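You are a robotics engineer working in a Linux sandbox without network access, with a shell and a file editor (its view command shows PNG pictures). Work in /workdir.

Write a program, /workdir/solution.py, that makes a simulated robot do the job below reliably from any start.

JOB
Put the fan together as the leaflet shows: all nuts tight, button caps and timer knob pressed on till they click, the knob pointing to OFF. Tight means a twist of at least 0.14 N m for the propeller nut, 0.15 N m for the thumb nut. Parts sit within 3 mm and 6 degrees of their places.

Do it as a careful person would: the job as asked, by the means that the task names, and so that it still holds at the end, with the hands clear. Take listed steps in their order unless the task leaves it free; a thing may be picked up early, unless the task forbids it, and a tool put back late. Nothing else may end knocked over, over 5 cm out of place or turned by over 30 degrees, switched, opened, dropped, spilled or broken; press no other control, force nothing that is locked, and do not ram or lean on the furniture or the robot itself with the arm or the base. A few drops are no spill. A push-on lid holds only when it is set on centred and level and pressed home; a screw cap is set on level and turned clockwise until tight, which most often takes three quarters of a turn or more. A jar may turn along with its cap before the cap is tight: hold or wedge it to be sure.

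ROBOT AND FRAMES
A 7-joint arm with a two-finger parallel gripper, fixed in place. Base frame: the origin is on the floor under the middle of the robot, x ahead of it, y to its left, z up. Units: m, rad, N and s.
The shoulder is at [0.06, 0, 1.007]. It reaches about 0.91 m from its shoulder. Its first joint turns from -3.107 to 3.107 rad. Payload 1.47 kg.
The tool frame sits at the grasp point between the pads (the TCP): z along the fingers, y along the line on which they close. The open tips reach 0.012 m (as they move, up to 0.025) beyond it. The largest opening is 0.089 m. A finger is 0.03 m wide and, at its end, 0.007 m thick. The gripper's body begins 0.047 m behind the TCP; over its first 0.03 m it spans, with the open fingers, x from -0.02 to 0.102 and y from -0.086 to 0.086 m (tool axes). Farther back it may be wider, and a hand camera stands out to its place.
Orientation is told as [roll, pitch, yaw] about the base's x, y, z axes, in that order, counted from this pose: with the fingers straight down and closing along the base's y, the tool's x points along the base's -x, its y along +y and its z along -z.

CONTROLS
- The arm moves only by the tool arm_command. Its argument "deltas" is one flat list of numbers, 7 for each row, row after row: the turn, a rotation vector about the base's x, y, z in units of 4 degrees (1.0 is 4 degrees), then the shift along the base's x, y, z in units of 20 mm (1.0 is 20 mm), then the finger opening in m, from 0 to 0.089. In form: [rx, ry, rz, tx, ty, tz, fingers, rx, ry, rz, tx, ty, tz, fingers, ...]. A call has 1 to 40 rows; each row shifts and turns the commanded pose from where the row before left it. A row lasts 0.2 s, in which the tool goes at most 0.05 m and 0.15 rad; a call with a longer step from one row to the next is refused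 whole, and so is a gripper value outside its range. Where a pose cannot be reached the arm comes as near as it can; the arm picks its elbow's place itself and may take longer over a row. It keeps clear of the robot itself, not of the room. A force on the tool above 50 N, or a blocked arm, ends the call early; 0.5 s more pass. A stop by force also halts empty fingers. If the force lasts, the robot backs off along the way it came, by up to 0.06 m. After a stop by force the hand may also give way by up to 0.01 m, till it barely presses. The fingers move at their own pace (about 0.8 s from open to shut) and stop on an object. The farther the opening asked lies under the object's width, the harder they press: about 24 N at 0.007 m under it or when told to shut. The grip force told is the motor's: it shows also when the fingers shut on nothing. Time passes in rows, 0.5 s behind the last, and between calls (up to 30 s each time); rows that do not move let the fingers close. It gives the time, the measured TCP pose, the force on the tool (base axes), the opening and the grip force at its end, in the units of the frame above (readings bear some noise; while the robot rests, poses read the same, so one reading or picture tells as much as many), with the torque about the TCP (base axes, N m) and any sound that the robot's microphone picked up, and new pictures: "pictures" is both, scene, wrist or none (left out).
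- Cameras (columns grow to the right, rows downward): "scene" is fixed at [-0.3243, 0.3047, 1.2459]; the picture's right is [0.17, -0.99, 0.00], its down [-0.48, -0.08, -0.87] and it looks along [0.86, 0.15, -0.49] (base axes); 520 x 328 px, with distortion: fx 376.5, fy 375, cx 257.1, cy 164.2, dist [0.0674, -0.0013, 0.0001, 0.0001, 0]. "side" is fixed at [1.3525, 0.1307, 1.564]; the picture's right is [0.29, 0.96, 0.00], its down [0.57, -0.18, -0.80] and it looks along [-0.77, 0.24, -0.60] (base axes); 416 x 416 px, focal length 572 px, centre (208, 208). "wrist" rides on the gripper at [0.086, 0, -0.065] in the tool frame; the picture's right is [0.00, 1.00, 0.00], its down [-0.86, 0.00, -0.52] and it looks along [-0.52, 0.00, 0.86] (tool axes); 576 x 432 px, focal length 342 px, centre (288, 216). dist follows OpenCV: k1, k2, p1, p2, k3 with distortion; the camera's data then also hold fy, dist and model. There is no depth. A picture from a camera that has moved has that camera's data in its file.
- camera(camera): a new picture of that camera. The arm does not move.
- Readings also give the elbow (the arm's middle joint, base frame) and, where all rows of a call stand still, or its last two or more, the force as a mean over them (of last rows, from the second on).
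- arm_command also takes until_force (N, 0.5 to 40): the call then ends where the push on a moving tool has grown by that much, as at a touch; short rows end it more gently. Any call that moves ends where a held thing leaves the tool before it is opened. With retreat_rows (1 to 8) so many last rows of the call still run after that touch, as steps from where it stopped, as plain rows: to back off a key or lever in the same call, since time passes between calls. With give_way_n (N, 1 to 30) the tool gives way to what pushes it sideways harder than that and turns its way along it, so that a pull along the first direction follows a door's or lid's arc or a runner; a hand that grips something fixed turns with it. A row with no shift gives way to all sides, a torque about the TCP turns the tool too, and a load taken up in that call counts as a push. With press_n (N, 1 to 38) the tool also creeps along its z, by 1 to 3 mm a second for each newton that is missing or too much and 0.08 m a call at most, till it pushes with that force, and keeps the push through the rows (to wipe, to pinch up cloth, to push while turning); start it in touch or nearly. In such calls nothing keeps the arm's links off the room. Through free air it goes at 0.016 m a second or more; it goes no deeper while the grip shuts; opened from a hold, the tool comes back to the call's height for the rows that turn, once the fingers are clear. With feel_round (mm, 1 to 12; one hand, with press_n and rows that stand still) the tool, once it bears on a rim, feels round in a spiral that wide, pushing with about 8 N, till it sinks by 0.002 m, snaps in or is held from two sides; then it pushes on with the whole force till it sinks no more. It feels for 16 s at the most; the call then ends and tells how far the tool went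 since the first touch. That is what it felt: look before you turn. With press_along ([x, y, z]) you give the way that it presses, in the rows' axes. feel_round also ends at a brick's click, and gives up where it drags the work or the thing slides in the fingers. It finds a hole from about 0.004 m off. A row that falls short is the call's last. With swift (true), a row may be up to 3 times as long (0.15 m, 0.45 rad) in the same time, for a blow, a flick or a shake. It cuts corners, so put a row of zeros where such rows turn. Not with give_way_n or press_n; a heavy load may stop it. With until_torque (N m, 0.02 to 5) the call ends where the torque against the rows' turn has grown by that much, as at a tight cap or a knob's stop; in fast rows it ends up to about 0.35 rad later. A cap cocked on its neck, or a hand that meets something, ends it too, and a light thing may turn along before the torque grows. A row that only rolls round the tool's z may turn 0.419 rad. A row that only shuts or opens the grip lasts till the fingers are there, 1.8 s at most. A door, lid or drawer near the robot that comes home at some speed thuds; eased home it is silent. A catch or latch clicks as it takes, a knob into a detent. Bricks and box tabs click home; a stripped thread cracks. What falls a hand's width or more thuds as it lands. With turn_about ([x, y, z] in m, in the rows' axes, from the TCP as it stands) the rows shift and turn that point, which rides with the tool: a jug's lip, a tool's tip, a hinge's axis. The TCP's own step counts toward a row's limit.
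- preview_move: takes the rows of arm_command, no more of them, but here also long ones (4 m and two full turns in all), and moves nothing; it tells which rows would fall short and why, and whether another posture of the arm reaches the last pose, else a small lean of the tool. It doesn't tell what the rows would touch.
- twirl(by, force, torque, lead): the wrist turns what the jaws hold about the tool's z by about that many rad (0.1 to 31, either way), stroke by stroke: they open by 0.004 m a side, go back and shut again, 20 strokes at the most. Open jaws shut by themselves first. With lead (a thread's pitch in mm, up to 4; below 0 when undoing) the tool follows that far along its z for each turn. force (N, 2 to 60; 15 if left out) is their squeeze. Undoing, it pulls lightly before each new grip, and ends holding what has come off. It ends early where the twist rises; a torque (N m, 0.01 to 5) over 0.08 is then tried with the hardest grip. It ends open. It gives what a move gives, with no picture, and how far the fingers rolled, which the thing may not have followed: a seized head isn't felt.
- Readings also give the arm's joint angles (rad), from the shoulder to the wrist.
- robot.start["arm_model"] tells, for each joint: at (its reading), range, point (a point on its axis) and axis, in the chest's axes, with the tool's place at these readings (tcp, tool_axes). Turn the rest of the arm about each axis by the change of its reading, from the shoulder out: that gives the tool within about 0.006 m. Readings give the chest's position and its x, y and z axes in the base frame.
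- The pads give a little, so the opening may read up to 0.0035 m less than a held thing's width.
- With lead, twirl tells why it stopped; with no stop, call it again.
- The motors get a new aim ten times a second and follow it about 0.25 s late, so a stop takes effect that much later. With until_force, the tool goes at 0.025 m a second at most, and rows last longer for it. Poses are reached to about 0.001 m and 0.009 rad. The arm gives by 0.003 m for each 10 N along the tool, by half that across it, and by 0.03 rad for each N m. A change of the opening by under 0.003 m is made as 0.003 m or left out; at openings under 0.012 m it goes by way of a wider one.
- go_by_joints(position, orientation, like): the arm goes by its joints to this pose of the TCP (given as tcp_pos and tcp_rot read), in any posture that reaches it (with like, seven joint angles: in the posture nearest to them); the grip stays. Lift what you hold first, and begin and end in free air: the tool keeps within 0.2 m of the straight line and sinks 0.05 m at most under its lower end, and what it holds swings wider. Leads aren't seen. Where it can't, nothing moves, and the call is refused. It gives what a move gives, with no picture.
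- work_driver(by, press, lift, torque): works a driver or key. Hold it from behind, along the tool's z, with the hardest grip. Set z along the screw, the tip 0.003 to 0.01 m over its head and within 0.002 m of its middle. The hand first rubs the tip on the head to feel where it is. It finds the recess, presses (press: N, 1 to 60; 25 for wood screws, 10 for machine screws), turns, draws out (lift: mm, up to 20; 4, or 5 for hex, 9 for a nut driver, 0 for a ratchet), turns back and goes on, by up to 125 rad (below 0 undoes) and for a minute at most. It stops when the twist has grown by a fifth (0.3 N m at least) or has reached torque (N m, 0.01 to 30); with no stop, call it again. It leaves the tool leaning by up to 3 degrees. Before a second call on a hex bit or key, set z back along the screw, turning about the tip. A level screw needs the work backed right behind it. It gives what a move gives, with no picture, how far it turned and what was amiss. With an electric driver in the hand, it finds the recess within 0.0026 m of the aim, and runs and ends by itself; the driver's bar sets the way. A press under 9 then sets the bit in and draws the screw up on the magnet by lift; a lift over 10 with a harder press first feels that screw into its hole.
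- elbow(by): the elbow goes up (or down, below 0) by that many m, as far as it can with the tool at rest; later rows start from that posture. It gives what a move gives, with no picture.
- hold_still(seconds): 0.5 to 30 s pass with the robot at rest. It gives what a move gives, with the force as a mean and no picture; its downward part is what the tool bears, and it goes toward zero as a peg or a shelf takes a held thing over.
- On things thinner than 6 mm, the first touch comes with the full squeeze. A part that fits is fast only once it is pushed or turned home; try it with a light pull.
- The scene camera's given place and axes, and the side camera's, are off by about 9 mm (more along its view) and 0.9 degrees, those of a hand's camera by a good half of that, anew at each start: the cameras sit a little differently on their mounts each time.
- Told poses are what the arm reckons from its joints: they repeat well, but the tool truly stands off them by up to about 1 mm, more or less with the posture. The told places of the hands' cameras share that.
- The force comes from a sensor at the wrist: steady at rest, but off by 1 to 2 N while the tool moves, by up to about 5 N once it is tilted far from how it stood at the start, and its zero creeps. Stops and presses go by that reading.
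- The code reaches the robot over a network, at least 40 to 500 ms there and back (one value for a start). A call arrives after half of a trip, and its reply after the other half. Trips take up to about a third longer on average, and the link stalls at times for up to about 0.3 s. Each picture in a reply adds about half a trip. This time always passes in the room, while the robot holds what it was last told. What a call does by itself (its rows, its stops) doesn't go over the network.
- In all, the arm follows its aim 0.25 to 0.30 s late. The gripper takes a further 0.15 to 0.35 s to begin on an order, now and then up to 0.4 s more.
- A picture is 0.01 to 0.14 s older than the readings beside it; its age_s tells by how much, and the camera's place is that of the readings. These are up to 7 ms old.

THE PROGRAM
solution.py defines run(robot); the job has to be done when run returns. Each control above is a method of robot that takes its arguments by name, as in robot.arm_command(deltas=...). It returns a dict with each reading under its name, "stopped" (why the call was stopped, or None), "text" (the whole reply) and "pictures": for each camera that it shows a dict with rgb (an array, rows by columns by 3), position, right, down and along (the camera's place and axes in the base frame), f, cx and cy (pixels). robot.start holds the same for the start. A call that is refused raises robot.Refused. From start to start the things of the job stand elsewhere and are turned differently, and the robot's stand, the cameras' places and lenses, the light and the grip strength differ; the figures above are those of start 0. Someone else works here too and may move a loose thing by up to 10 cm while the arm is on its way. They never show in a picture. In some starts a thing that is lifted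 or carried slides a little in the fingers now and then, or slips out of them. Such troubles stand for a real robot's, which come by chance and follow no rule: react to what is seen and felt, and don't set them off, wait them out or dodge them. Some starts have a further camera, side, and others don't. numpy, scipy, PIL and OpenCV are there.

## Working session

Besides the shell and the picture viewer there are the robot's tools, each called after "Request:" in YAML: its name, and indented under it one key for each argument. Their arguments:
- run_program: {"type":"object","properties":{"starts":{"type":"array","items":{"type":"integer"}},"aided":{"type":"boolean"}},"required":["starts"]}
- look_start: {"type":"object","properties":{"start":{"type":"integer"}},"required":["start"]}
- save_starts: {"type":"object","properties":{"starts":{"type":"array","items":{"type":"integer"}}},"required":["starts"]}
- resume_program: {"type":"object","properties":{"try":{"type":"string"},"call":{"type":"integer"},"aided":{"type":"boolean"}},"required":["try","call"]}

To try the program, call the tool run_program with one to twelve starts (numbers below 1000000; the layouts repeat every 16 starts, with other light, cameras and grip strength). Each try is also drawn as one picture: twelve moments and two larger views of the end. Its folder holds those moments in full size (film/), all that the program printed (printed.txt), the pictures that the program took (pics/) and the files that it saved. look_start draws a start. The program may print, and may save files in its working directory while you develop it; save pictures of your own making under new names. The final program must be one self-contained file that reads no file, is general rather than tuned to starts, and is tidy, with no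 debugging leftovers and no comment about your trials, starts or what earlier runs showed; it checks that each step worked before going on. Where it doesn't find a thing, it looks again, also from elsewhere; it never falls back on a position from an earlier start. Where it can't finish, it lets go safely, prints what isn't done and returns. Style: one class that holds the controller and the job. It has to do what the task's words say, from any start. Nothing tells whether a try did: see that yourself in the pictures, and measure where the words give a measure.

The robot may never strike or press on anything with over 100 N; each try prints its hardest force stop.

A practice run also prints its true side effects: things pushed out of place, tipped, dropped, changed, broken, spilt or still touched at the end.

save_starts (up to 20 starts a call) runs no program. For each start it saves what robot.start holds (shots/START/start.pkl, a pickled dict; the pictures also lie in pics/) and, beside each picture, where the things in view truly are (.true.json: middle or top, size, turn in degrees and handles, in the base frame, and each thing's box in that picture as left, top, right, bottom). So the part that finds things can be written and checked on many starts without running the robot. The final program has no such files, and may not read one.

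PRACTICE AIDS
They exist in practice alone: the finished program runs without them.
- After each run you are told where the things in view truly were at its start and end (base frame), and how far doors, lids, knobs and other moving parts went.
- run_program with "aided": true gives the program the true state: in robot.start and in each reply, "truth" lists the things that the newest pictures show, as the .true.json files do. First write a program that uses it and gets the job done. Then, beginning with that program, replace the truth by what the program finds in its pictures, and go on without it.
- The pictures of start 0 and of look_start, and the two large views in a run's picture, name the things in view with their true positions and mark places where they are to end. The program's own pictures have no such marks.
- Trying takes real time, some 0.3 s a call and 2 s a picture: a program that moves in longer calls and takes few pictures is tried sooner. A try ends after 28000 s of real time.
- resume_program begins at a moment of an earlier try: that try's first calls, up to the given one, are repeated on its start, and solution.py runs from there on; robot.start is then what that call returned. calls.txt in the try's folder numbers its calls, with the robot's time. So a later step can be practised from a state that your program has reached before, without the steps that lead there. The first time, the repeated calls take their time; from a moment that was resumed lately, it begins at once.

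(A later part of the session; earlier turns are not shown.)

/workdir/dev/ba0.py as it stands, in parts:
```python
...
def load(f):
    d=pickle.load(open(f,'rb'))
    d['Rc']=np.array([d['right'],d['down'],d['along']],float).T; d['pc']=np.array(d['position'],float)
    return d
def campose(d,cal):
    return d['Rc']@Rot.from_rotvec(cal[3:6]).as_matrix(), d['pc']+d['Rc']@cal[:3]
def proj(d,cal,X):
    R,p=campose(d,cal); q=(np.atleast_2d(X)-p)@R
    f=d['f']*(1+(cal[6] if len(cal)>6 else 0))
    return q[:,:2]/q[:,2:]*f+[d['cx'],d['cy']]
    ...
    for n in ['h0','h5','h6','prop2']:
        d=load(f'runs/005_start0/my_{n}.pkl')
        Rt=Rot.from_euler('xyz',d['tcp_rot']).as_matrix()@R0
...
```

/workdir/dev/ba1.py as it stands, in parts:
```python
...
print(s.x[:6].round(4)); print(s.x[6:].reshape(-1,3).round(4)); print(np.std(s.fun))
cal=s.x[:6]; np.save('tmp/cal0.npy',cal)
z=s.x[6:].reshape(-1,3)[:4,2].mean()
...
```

View /workdir/tmp/a.png

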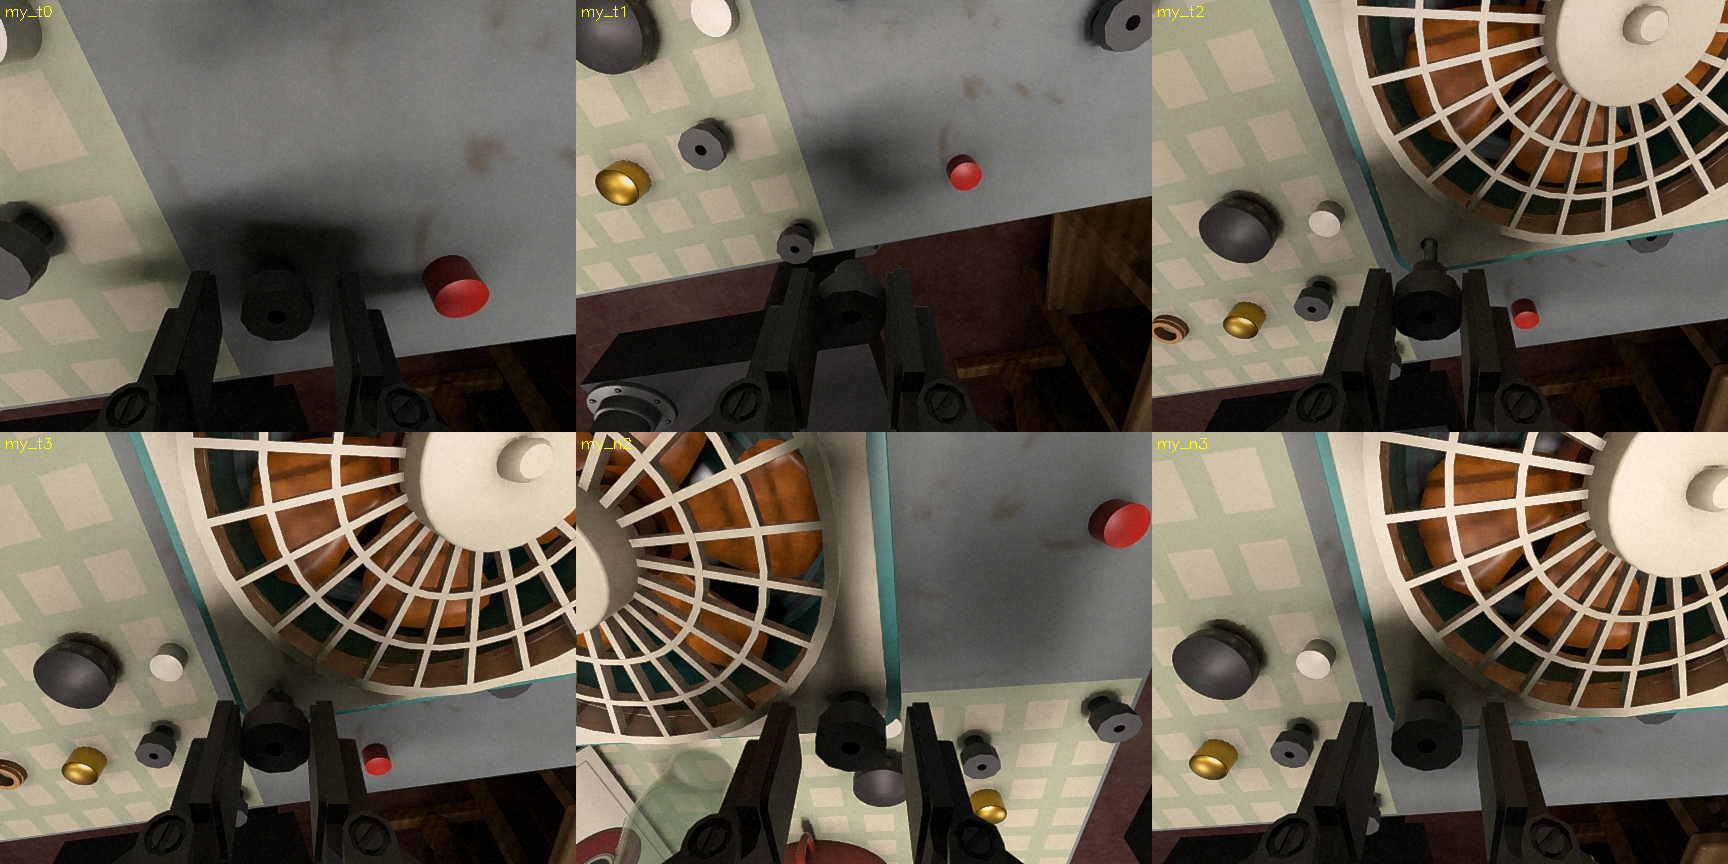

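```bash
cd /workdir; cat > dev/ba2.py <<'E'
import sys; sys.path.insert(0,'dev')
from ba0 import *
from scipy.ndimage import map_coordinates
D={n:load(f'runs/005_start0/my_{n}.pkl') for n in [f'h{i}' for i in range(11)]}
for n in ['sp2','sp3']: D[n]=load(f'runs/007_start0/my_{n}.pkl')
for n in ['top1','top2','top3','top4']:
    D[n]=load(f'runs/002_start0/my_{n}.pkl')
for d in D.values():
    d['im']=cv2.GaussianBlur(d['rgb'].astype(np.float32),(0,0),0.6)
def samp(im,uv): 
    return cv2.remap(im,uv[...,0].astype(np.float32),uv[...,1].astype(np.float32),cv2.INTER_LINEAR)
def edge(d,cal,X,T,S,thr=6):
    uv=proj(d,cal,X); t=proj(d,cal,X+1e-4*T)-uv; t/=np.linalg.norm(t,axis=1,keepdims=True); n=t[:,::-1]*[1,-1]
    s=np.arange(-S-1,S+1.01,0.25)
    pr=sum(samp(d['im'],uv[:,None]+s[None,:,None]*n[:,None]+k*t[:,None]) for k in (-1,0,1))/3
    g=np.linalg.norm(pr[:,4:]-pr[:,:-4],axis=2); s=s[2:-2]
    k=g.argmax(1); ok=(k>3)&(k<len(s)-4)&(g.max(1)>thr)&(uv[:,0]>4)&(uv[:,0]<572)&(uv[:,1]>4)&(uv[:,1]<428)
    w=np.maximum(g-0.6*g.max(1,keepdims=True),0)*(abs(np.arange(len(s))-k[:,None])<6)
    off=(w*s).sum(1)/np.maximum(w.sum(1),1e-9)
    R,p=campose(d,cal); ok&=((X-p)@R[:,2]>0.02)
    ok&=~((uv[:,1]>285)&((uv[:,0]<155)|(uv[:,0]>395)))
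    return uv+off[:,None]*n,n,ok
def line(a,b,n):
    t=np.linspace(0.03,0.97,n)[:,None]; a=np.array(a);b=np.array(b); return a+t*(b-a),np.tile((b-a)/np.linalg.norm(b-a),(n,1))
def circ(c,r,n,a0=0):
    a=a0+np.arange(n)*2*np.pi/n; return np.array(c)+r*np.c_[np.cos(a),np.sin(a),0*a],np.c_[-np.sin(a),np.cos(a),0*a]
P=dict(x=0.2849,y=0.5652,z=0.805,yaw=0.,rw=0.0735,px0=0.09,px1=0.142,py0=-0.085,py1=0.085,pz=0.,ox0=-0.09,oy0=-0.09,oy1=0.09,dx=0.116,dy=0.052,dr=0.0215,ds=0.0016,
  b0=-0.068,b1=-0.033,b2=0.002,b3=0.052,bx=0.116,bz=0.012,br=0.004,st=0.07,sz=0.018,sr=0.003,shz=0.,shr=0.003)
def model(P):
    L=[circ([0,0,0],P['rw'],48,np.pi/48)]
    c=[(P['px0'],P['py0']),(P['px1'],P['py0']),(P['px1'],P['py1']),(P['px0'],P['py1'])]
    for i in range(4): L.append(line((*c[i],P['pz']),(*c[(i+1)%4],P['pz']),30 if i%2 else 12))
    L.append(line((P['ox0'],-0.07,0),(P['ox0'],0.07,0),15))
    for k in('oy0','oy1'): L.append(line((-0.07,P[k],0),(0.08,P[k],0),15))
    for i in range(8): L.append(circ([P['dx']+P['dr']*np.cos(i*np.pi/4),P['dy']+P['dr']*np.sin(i*np.pi/4),P['pz']],P['ds'],6))
    for i in range(4): L.append(circ([P['bx'],P[f'b{i}'],P['bz']],P['br'],12))
    for a in(-1,1):
        for b in (-1,1): L.append(circ([a*P['st'],b*P['st'],P['sz']],P['sr'],10))
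    L.append(circ([0,0,P['shz']],P['shr'],10))
    X=np.vstack([l[0] for l in L]);T=np.vstack([l[1] for l in L]); R=Rot.from_euler('z',P['yaw']).as_matrix()
    return X@R.T+[P['x'],P['y'],P['z']],T@R.T
cal=np.load('tmp/cal0.npy'); K=list(P); N=list(D)
x=np.r_[cal,0,list(P.values()),np.zeros(3*len(N))]
def calv(x,i):
    c=x[:7].copy(); c[:3]+=x[7+len(K)+3*i:][:3]; return c
for it,S in enumerate([4,3,2.5,2,2,2]):
    X,T=model(dict(zip(K,x[7:]))); M={n:edge(D[n],calv(x,i),X,T,S) for i,n in enumerate(N)}
    def res(x):
        X,T=model(dict(zip(K,x[7:]))); r=[]
        for i,n in enumerate(N):
            q,nn,ok=M[n]; r.append(((proj(D[n],calv(x,i),X[ok])-q[ok])*nn[ok]).sum(1))
        return np.concatenate(r+[x[:3]/0.05,x[3:6]/0.1,x[7+len(K):]/0.001])
    s=least_squares(res,x,x_scale=0.001,loss='cauchy',f_scale=0.3,max_nfev=30); x=s.x
    print(it,np.median(abs(s.fun)),len(s.fun))
print(x[:7].round(4)); print({k:round(float(v),4) for k,v in zip(K,x[7:])})
print(dict(zip(N,(x[7+len(K):].reshape(-1,3)*1000).round(2).tolist())))
np.save('tmp/cal0b.npy',x[:7])
ims=[]
for n in ['h9','h3','h4','top3']:
    im=cv2.resize(D[n]['rgb'],None,fx=1.6,fy=1.6,interpolation=cv2.INTER_CUBIC)
    for u,v in proj(D[n],calv(x,N.index(n)),X): cv2.circle(im,(int(((u+.5)*1.6-.5)*16),int(((v+.5)*1.6-.5)*16)),12,(255,0,0),-1,cv2.LINE_AA,4)
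    ims.append(im)
cv2.imwrite('tmp/a.png',np.vstack([np.hstack(ims[:2]),np.hstack(ims[2:])])[...,::-1])
E
python3 dev/ba2.py
```

```text
0 0.1477142776850959 3290
1 0.13500143318031987 3316
2 0.13283089034876702 3321
3 0.12873191975513398 3324
4 0.1292921652997172 3328
5 0.12903933496723397 3322
[ 0.0049 -0.0027 -0.0012 -0.0045 -0.0023 -0.0039  0.0015]
{'x': 0.2846, 'y': 0.5651, 'z': 0.8057, 'yaw': 0.0003, 'rw': 0.0735, 'px0': 0.0897, 'px1': 0.1417, 'py0': -0.0848, 'py1': 0.0849, 'pz': 0.0006, 'ox0': -0.0897, 'oy0': -0.0896, 'oy1': 0.0897, 'dx': 0.1157, 'dy': 0.0518, 'dr': 0.0215, 'ds': 0.0015, 'b0': -0.0678, 'b1': -0.0329, 'b2': 0.002, 'b3': 0.0518, 'bx': 0.1157, 'bz': 0.0113, 'br': 0.003, 'st': 0.0708, 'sz': 0.0173, 'sr': 0.002, 'shz': 0.0003, 'shr': 0.003}
{'h0': [-0.18, -0.4, 0.16], 'h1': [-0.16, -0.09, 0.01], 'h2': [-0.06, 0.09, -0.09], 'h3': [0.0, -0.79, 0.22], 'h4': [-0.11, -0.03, -0.06], 'h5': [0.26, 0.34, -0.15], 'h6': [0.21, -0.12, 0.14], 'h7': [-0.01, -0.05, 0.19], 'h8': [-0.08, 0.22, 0.03], 'h9': [0.09, 0.04, -0.08], 'h10': [-0.77, -0.52, -0.66], 'sp2': [0.08, -0.0, 0.38], 'sp3': [0.02, 0.2, -0.06], 'top1': [-0.05, -0.04, -0.1], 'top2': [0.28, 0.42, -0.05], 'top3': [-0.18, -0.12, 0.03], 'top4': [0.34, 0.09, -0.13]}
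```

View /workdir/tmp/a.png

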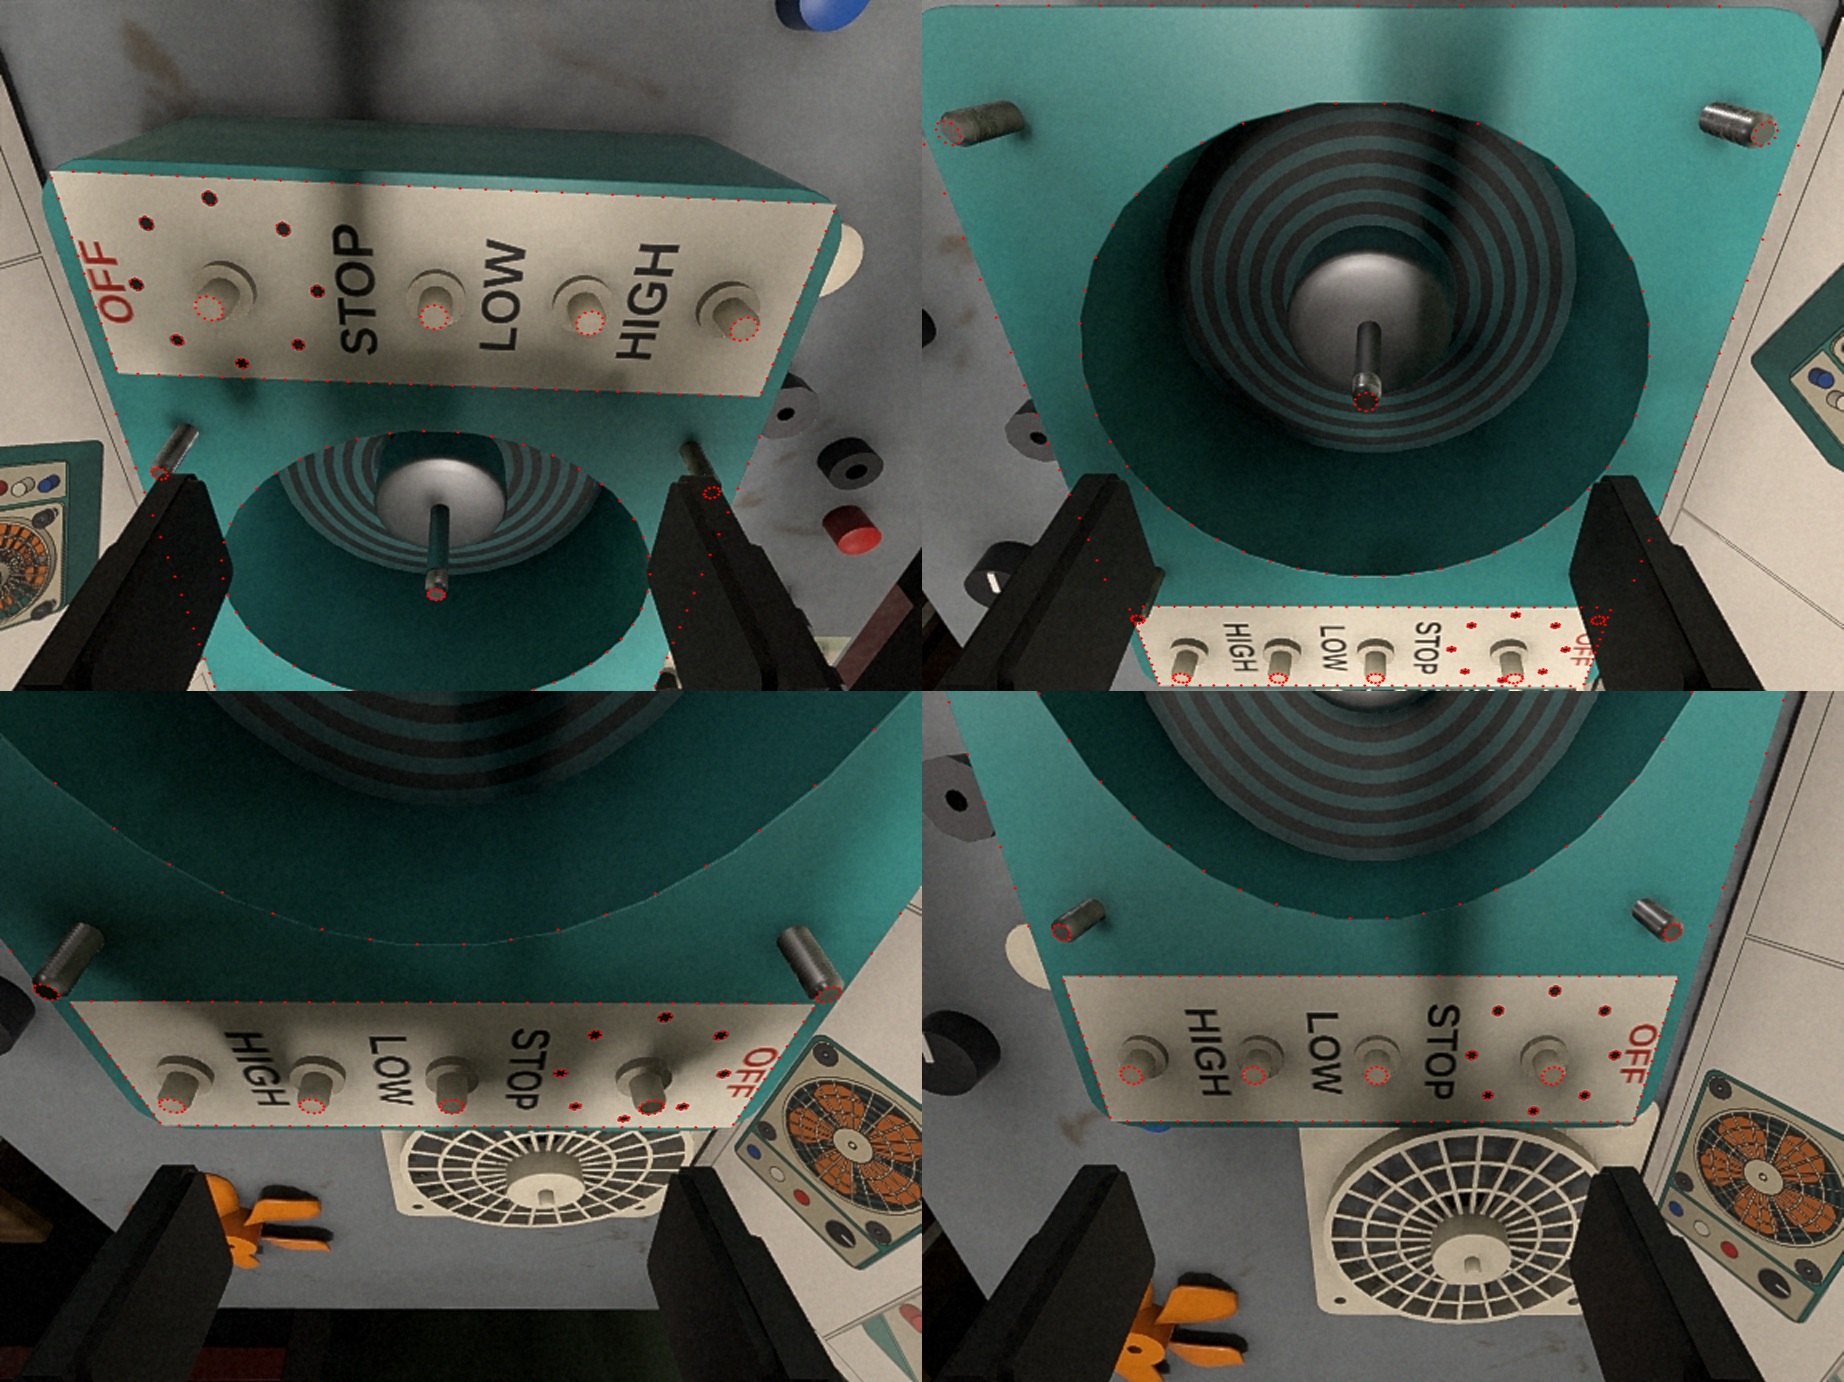

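```bash
cd /workdir; ls; ls dev tmp runs; cat dev/base.py; cat dev/p1.py; tail -30 runs/015_start0/calls.txt
```

```text
dev
pics
runs
shots
solution.py
start0
tmp
dev:
ba0.py
ba1.py
ba2.py
base.py
log.sh
mont.py
p1.py

runs:
002_start0
003_start0
004_start0
005_start0
006_start0
007_start0
008_start0
009_start0
010_start0
011_start7
012_start0
013_start0
014_start0
015_start0

tmp:
a.png
all_scene.png
all_side.png
all_wrist.png
cal0.npy
cal0b.npy
q.py
truth.py
import numpy as np, cv2, pickle
from scipy.spatial.transform import Rotation as Rot
R0=np.diag([-1.,1.,-1.])
def rmat(rpy): return Rot.from_euler('xyz',rpy).as_matrix()
SKIP=('t','tcp_pos','tcp_rot','force','ft_torque','opening','finger_force','joint angles','stopped','text','pictures','elbow','chest position','chest axes','truth',"joints allow a turn about the tool's z of")
class B:
    def __init__(s,robot):
        s.r=robot; s.last=robot.start
        s.sync(); s.g=0.089 if s.last['finger_force']<5 else max(0,s.last['opening']-0.008)
    def note(s,o,tag=''):
        s.last=o
        print(tag,'t',o['t'],'p',o['tcp_pos'],'r',o['tcp_rot'],'F',o['force'],'T',o['ft_torque'],'op',o['opening'],o['finger_force'],'j',[round(x,2) for x in o['joint angles']],'STOP' if o['stopped'] else '',o['stopped'] or '')
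        extra=[l for l in o['text'].split('\n') if l.split(':')[0] not in SKIP and l!=o['stopped']]
        if extra: print('     >>',' | '.join(extra))
        return o
    def sync(s):
        s.p=np.array(s.last['tcp_pos'],float); s.R=rmat(s.last['tcp_rot'])
    def move(s,p=None,rpy=None,g=None,step=0.04,astep=0.13,hold=0,tag='',**kw):
        p=s.p if p is None else np.array(p,float)
        R=s.R if rpy is None else (rmat(rpy) if np.ndim(rpy)==1 else rpy)
        if g is not None: s.g=g
        rv=Rot.from_matrix(R@s.R.T).as_rotvec(); d=p-s.p
        n=int(max(1,np.ceil(np.linalg.norm(d)/step),np.ceil(np.linalg.norm(rv)/astep)))
        rows=[list(rv/n/np.radians(4))+list(d/n/0.02)+[s.g]]*n+[[0]*6+[s.g]]*hold
        while rows:
            o=s.r.arm_command(deltas=[float(x) for r in rows[:40] for x in r],**kw); rows=rows[40:]
            if o['stopped']: break
        s.note(o,tag)
        s.p=p;s.R=R
        if o['stopped'] or 'out of reach' in o['text'] or kw.get('press_n') or kw.get('give_way_n'): s.sync()
        return o
    def rel(s,d,**kw): return s.move(s.p+np.array(d),**kw)
    def grip(s,g,**kw): return s.move(g=g,**kw)
    def snap(s,name,cam='wrist'):
        o=s.r.camera(camera=cam)
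        d=dict(o['pictures'][cam]); d['tcp_pos']=o.get('tcp_pos',s.last['tcp_pos']); d['tcp_rot']=o.get('tcp_rot',s.last['tcp_rot']); d['truth']=o.get('truth'); d['opening']=s.last['opening']; d['joints']=s.last['joint angles']
        pickle.dump(d,open(f'my_{name}.pkl','wb'))
        cv2.imwrite(f'my_{name}.png',d['rgb'][...,::-1])
        return o
    def cam_at(s,c,rpy,**kw):
        R=rmat(rpy)@R0
        return s.move(np.array(c)-R@np.array([0.086,0,-0.065]),rpy,hold=1,**kw)
    def look(s,pt,rpy,dist,up=0.0,**kw):
        R=rmat(rpy)@R0
        al=R@np.array([-0.5176,0,0.8556]); dn=R@np.array([-0.8556,0,-0.5176])
        return s.cam_at(np.array(pt)-al*dist+dn*up,rpy,**kw)
    def where(s,name,near=None):
        o=s.r.camera(camera='wrist')
        L=[t for t in o['truth'] if t['name']==name]
        if not L:
            o=s.r.camera(camera='side'); L=[t for t in o['truth'] if t['name']==name]
        near=s.p if near is None else near
        t=min(L,key=lambda t:np.linalg.norm(np.array(t['centre'][:2])-near[:2]))
        print('   truth',t['name'],t['centre'],t['yaw'],t['tilt'],t['foot_top_z'],{k:v for k,v in t.items() if k not in('name','centre','yaw','tilt','foot_top_z','size')})
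        return t
    def over(s,name,g,z=0.85,rpy=[0,0,0]):
        c=s.where(name)['centre']
        for k in range(3):
            s.move([c[0],c[1],z],rpy,g=g,hold=1)
            c2=s.where(name)['centre']
            if np.linalg.norm(np.subtract(c,c2))<0.002: break
            c=c2
        return c
def tip(w): return 0.012+np.sqrt(0.055**2-((w-0.018)/2)**2)-0.04204
def tcp_for(pt,rpy,w,xoff=0.0):
    R=rmat(rpy)@R0
    return np.array(pt)-R@np.array([xoff,0,tip(w)])
def run(robot):
    b=B(robot)
    S=np.array([0.2855,0.5645])
    b.grip(0.052,hold=1)
    b.rel([0,0,0.05])
    Y=[0,0,-1.8]
    b.move([0.2,0.40,0.9],Y,g=0.04)
    for k in range(3):
        c=b.over('thumb nut',0.04,z=0.85,rpy=Y)
        b.move([c[0],c[1],0.753+tip(0.025)],step=0.02,hold=1,until_force=5); b.snap('t0')
        b.grip(0.015,hold=2)
        b.move([c[0],c[1],0.88],hold=1,step=0.02)
        if b.last['opening']>0.02: break
    b.snap('t1')
    P=list(S+[-0.071,-0.071])
    b.move(P+[0.88],hold=1)
    b.move(P+[0.866],hold=1); b.snap('t2'); b.where('thumb nut')
    b.rel([0,0,-0.025],step=0.001,until_force=3,tag='down'); b.snap('t3')
    b.where('thumb nut')
    for k in range(8):
        o=b.note(robot.twirl(by=12,lead=1.0,torque=0.21),'twirl'); b.where('thumb nut'); b.where('fan housing'); b.snap(f'n{k}')
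        if o['stopped']: break
105 282.5 s arm_command
106 282.7 s camera
107 286.5 s arm_command
108 286.7 s camera
109 288.5 s arm_command
110 290.6 s arm_command
111 290.8 s camera
112 292.4 s arm_command
113 293.5 s arm_command
114 293.6 s camera
115 293.9 s camera
116 297.5 s arm_command
117 297.6 s camera
118 297.9 s camera
119 339.0 s twirl
120 339.2 s camera
121 339.4 s camera
122 339.7 s camera
123 391.2 s twirl
124 391.5 s camera
125 391.7 s camera
126 392.0 s camera
127 442.8 s twirl
128 442.9 s camera
129 443.2 s camera
130 443.4 s camera
131 469.2 s twirl
132 469.4 s camera
133 469.6 s camera
134 469.8 s camera
```

```bash
cd /workdir; cat dev/ba0.py dev/ba2.py; cat tmp/truth.py; python3 tmp/truth.py | cut -c1-220 | head -120
```

```text
import pickle,cv2,numpy as np,sys
from scipy.spatial.transform import Rotation as Rot
from scipy.optimize import least_squares
R0=np.diag([-1.,1.,-1.])
def load(f):
    d=pickle.load(open(f,'rb'))
    d['Rc']=np.array([d['right'],d['down'],d['along']],float).T; d['pc']=np.array(d['position'],float)
    return d
def campose(d,cal):
    return d['Rc']@Rot.from_rotvec(cal[3:6]).as_matrix(), d['pc']+d['Rc']@cal[:3]
def proj(d,cal,X):
    R,p=campose(d,cal); q=(np.atleast_2d(X)-p)@R
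    f=d['f']*(1+(cal[6] if len(cal)>6 else 0))
    return q[:,:2]/q[:,2:]*f+[d['cx'],d['cy']]
def ray(d,cal,uv):
    R,p=campose(d,cal); uv=np.atleast_2d(uv); f=d['f']*(1+(cal[6] if len(cal)>6 else 0))
    v=np.c_[(uv-[d['cx'],d['cy']])/f,np.ones(len(uv))]@R.T
    return p,v
def onz(d,cal,uv,z):
    p,v=ray(d,cal,uv); return p+v*((z-p[2])/v[:,2:])
def ortho(d,cal,z,x0,x1,y0,y1,res):
    xs=np.arange(x0,x1,res); ys=np.arange(y1,y0,-res); X,Y=np.meshgrid(xs,ys)
    uv=proj(d,cal,np.c_[X.ravel(),Y.ravel(),np.full(X.size,z)]).astype(np.float32)
    return cv2.remap(d['rgb'],uv[:,0].reshape(X.shape),uv[:,1].reshape(X.shape),cv2.INTER_CUBIC)
if __name__=='__main__':
    for n in ['h0','h5','h6','prop2']:
        d=load(f'runs/005_start0/my_{n}.pkl')
        Rt=Rot.from_euler('xyz',d['tcp_rot']).as_matrix()@R0
        print({k:v for k,v in d.items() if k not in('rgb','truth','Rc','pc')}); print(Rt.T@(d['pc']-d['tcp_pos']), (Rt.T@d['Rc']).round(4))
import sys; sys.path.insert(0,'dev')
from ba0 import *
from scipy.ndimage import map_coordinates
D={n:load(f'runs/005_start0/my_{n}.pkl') for n in [f'h{i}' for i in range(11)]}
for n in ['sp2','sp3']: D[n]=load(f'runs/007_start0/my_{n}.pkl')
for n in ['top1','top2','top3','top4']:
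    D[n]=load(f'runs/002_start0/my_{n}.pkl')
for d in D.values():
    d['im']=cv2.GaussianBlur(d['rgb'].astype(np.float32),(0,0),0.6)
def samp(im,uv): 
    return cv2.remap(im,uv[...,0].astype(np.float32),uv[...,1].astype(np.float32),cv2.INTER_LINEAR)
def edge(d,cal,X,T,S,thr=6):
    uv=proj(d,cal,X); t=proj(d,cal,X+1e-4*T)-uv; t/=np.linalg.norm(t,axis=1,keepdims=True); n=t[:,::-1]*[1,-1]
    s=np.arange(-S-1,S+1.01,0.25)
    pr=sum(samp(d['im'],uv[:,None]+s[None,:,None]*n[:,None]+k*t[:,None]) for k in (-1,0,1))/3
    g=np.linalg.norm(pr[:,4:]-pr[:,:-4],axis=2); s=s[2:-2]
    k=g.argmax(1); ok=(k>3)&(k<len(s)-4)&(g.max(1)>thr)&(uv[:,0]>4)&(uv[:,0]<572)&(uv[:,1]>4)&(uv[:,1]<428)
    w=np.maximum(g-0.6*g.max(1,keepdims=True),0)*(abs(np.arange(len(s))-k[:,None])<6)
    off=(w*s).sum(1)/np.maximum(w.sum(1),1e-9)
    R,p=campose(d,cal); ok&=((X-p)@R[:,2]>0.02)
    ok&=~((uv[:,1]>285)&((uv[:,0]<155)|(uv[:,0]>395)))
    return uv+off[:,None]*n,n,ok
def line(a,b,n):
    t=np.linspace(0.03,0.97,n)[:,None]; a=np.array(a);b=np.array(b); return a+t*(b-a),np.tile((b-a)/np.linalg.norm(b-a),(n,1))
def circ(c,r,n,a0=0):
    a=a0+np.arange(n)*2*np.pi/n; return np.array(c)+r*np.c_[np.cos(a),np.sin(a),0*a],np.c_[-np.sin(a),np.cos(a),0*a]
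P=dict(x=0.2849,y=0.5652,z=0.805,yaw=0.,rw=0.0735,px0=0.09,px1=0.142,py0=-0.085,py1=0.085,pz=0.,ox0=-0.09,oy0=-0.09,oy1=0.09,dx=0.116,dy=0.052,dr=0.0215,ds=0.0016,
  b0=-0.068,b1=-0.033,b2=0.002,b3=0.052,bx=0.116,bz=0.012,br=0.004,st=0.07,sz=0.018,sr=0.003,shz=0.,shr=0.003)
def model(P):
    L=[circ([0,0,0],P['rw'],48,np.pi/48)]
    c=[(P['px0'],P['py0']),(P['px1'],P['py0']),(P['px1'],P['py1']),(P['px0'],P['py1'])]
    for i in range(4): L.append(line((*c[i],P['pz']),(*c[(i+1)%4],P['pz']),30 if i%2 else 12))
    L.append(line((P['ox0'],-0.07,0),(P['ox0'],0.07,0),15))
    for k in('oy0','oy1'): L.append(line((-0.07,P[k],0),(0.08,P[k],0),15))
    for i in range(8): L.append(circ([P['dx']+P['dr']*np.cos(i*np.pi/4),P['dy']+P['dr']*np.sin(i*np.pi/4),P['pz']],P['ds'],6))
    for i in range(4): L.append(circ([P['bx'],P[f'b{i}'],P['bz']],P['br'],12))
    for a in(-1,1):
        for b in (-1,1): L.append(circ([a*P['st'],b*P['st'],P['sz']],P['sr'],10))
    L.append(circ([0,0,P['shz']],P['shr'],10))
    X=np.vstack([l[0] for l in L]);T=np.vstack([l[1] for l in L]); R=Rot.from_euler('z',P['yaw']).as_matrix()
    return X@R.T+[P['x'],P['y'],P['z']],T@R.T
cal=np.load('tmp/cal0.npy'); K=list(P); N=list(D)
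x=np.r_[cal,0,list(P.values()),np.zeros(3*len(N))]
def calv(x,i):
    c=x[:7].copy(); c[:3]+=x[7+len(K)+3*i:][:3]; return c
for it,S in enumerate([4,3,2.5,2,2,2]):
    X,T=model(dict(zip(K,x[7:]))); M={n:edge(D[n],calv(x,i),X,T,S) for i,n in enumerate(N)}
    def res(x):
        X,T=model(dict(zip(K,x[7:]))); r=[]
        for i,n in enumerate(N):
            q,nn,ok=M[n]; r.append(((proj(D[n],calv(x,i),X[ok])-q[ok])*nn[ok]).sum(1))
        return np.concatenate(r+[x[:3]/0.05,x[3:6]/0.1,x[7+len(K):]/0.001])
    s=least_squares(res,x,x_scale=0.001,loss='cauchy',f_scale=0.3,max_nfev=30); x=s.x
    print(it,np.median(abs(s.fun)),len(s.fun))
print(x[:7].round(4)); print({k:round(float(v),4) for k,v in zip(K,x[7:])})
print(dict(zip(N,(x[7+len(K):].reshape(-1,3)*1000).round(2).tolist())))
np.save('tmp/cal0b.npy',x[:7])
ims=[]
for n in ['h9','h3','h4','top3']:
    im=cv2.resize(D[n]['rgb'],None,fx=1.6,fy=1.6,interpolation=cv2.INTER_CUBIC)
    for u,v in proj(D[n],calv(x,N.index(n)),X): cv2.circle(im,(int(((u+.5)*1.6-.5)*16),int(((v+.5)*1.6-.5)*16)),12,(255,0,0),-1,cv2.LINE_AA,4)
    ims.append(im)
cv2.imwrite('tmp/a.png',np.vstack([np.hstack(ims[:2]),np.hstack(ims[2:])])[...,::-1])
import json,pickle,numpy as np
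for i in range(16):
    th=[]
    for c in ['scene','wrist','side']:
        d=json.load(open(f'shots/{i}/pics/000_{c}.true.json'))
        for t in d['things']:
            if not any(t['name']==u['name'] and t['centre']==u['centre'] for u in th): th.append(t)
    H=[t for t in th if t['name']=='fan housing']
    H=H[0] if H else dict(centre=None,yaw=None,size=None)
    print('==',i,H['centre'],H['yaw'],H['size'])
    print('   ',' '.join(f"{t['name'].replace(' button cap','').replace('thumb nut','TN').replace('propeller','P').replace('shaft ','').replace('front ','').replace('timer ','').replace('orange ','')}({(t['centre'][0])*1000:.0f},{(t['centre'][1])*1000:.0f};{t['yaw']:.0f})" for t in sorted(th,key=lambda t:t['name']) if t is not H))
== 0 [0.313, 0.565, 0.781] 0.0 [0.235, 0.18, 0.083]
    blue(469,465;134) filler cap(45,410;0) grille(550,613;0) P(645,419;39) P nut(393,440;-11) red(257,370;-173) spacer(297,386;95) smoke cap(90,490;0) TN(141,345;-76) TN(112,423;-170) TN(336,437;101) TN(193,384;174) knob
== 1 None None None
    blue(150,583;166) grille(554,686;2) P(638,484;-105) P nut(93,481;-150) red(283,537;9) spacer(262,456;-172) TN(509,467;-148) TN(139,650;141) TN(355,439;80) TN(169,508;-109) knob(397,514;-111) white(468,556;17)
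== 2 None None None
    blue(259,425;22) filler cap(-5,410;0) grille(500,613;0) glass chimney(45,630;0) lamp tank(-106,560;0) P(542,419;80) P nut(54,422;26) red(418,424;156) spacer(60,371;87) smoke cap(40,490;0) TN(152,342;-89) TN(107,505;1
== 3 [0.313, 0.565, 0.781] 0.0 [0.235, 0.18, 0.083]
    blue(252,382;78) cork seal(-25,410;0) filler cap(45,410;0) grille(550,613;0) P(633,423;-28) P nut(247,431;151) red(292,378;9) spacer(355,431;-101) smoke cap(90,490;0) TN(405,388;177) TN(308,436;79) TN(177,411;-118) T
== 4 [0.263, 0.615, 0.781] 0.0 [0.235, 0.18, 0.083]
    blue(158,475;10) filler cap(-5,460;0) grille(500,663;0) glass chimney(45,680;0) P(573,472;93) P nut(353,472;16) red(200,421;169) spacer(275,415;-131) smoke cap(40,540;0) TN(103,602;-130) TN(48,431;-150) TN(264,470;-1
== 5 None None None
    blue(279,422;118) grille(615,591;3) P(660,403;-80) P nut(259,371;14) red(537,423;114) spacer(456,408;-2) TN(151,436;107) TN(320,360;-86) TN(520,367;-50) TN(213,372;172) knob(363,426;52) white(207,510;84)
== 6 None None None
    blue(86,490;-91) burner collar(-165,410;0) cork seal(-75,410;0) grille(500,613;0) glass chimney(45,630;0) lamp tank(-106,560;0) P(572,403;165) P nut(274,368;6) red(321,349;169) spacer(137,401;101) TN(298,424;11) TN(1
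== 7 None None None
    blue(182,388;-56) cork seal(25,410;0) filler cap(95,410;0) grille(595,606;-3) glass chimney(145,630;0) P(630,429;1) P nut(474,362;142) red(394,425;150) spacer(192,488;169) smoke cap(140,490;0) TN(227,353;170) TN(267,
== 8 None None None
    blue(354,486;35) grille(600,663;0) P(650,478;-74) P nut(525,457;-4) red(235,453;84) spacer(429,429;-5) TN(314,409;-10) TN(198,561;35) TN(357,436;178) TN(286,458;-85) knob(408,485;84) white(480,468;-71)
== 9 None None None
    blue(403,373;70) grille(523,557;3) P(501,382;0) P nut(357,316;-84) red(63,324;130) spacer(218,362;-21) TN(32,494;-72) TN(255,317;-15) TN(98,391;-65) TN(316,363;173) knob(123,303;-69) white(613,421;59)
== 10 None None None
    blue(303,335;-99) grille(559,605;-1) P(637,418;80) P nut(427,390;-7) red(275,439;-145) spacer(161,452;89) TN(228,421;-170) TN(207,370;73) TN(108,551;-146) TN(91,419;-54) knob(504,475;-70) white(358,431;-77)
== 11 [0.363, 0.565, 0.781] 0.0 [0.235, 0.18, 0.083]
    blue(207,433;-43) grille(630,611;0) P(672,401;-86) P nut(491,386;84) red(531,492;150) spacer(193,370;-50) TN(428,424;105) TN(368,402;-115) TN(138,332;176) TN(137,558;63) knob(273,438;-95) white(495,446;-107)
== 12 [0.313, 0.615, 0.781] 0.0 [0.235, 0.18, 0.083]
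    blue(82,591;-59) grille(570,619;-1) P(570,441;-88) P nut(415,470;-157) red(292,488;-107) spacer(106,475;165) TN(275,427;163) TN(179,469;22) TN(158,390;-96) TN(232,477;121) knob(384,418;95) white(200,427;179)
== 13 None None None
    blue(173,482;81) burner collar(-215,460;0) chimney holder(-305,465;0) cork seal(-125,460;0) grille(450,663;0) lamp tank(-156,610;0) P(535,480;-91) P nut(40,603;158) red(75,452;-99) spacer(299,493;-118) TN(334,443;-17
== 14 [0.313, 0.515, 0.781] 0.0 [0.235, 0.18, 0.083]
    blue(446,394;69) filler cap(45,360;0) grille(550,563;0) glass chimney(95,580;0) P(653,356;158) P nut(110,341;-32) red(150,471;62) spacer(37,296;15) smoke cap(90,440;0) TN(226,382;115) TN(133,518;135) TN(444,328;53) T
== 15 [0.363, 0.615, 0.781] 0.0 [0.235, 0.18, 0.083]
    blue(377,483;97) filler cap(95,460;0) grille(600,663;0) glass chimney(145,680;0) P(628,462;-10) P nut(345,433;136) red(207,438;96) spacer(295,426;27) smoke cap(140,540;0) TN(136,410;161) TN(439,484;98) TN(153,462;-15
```

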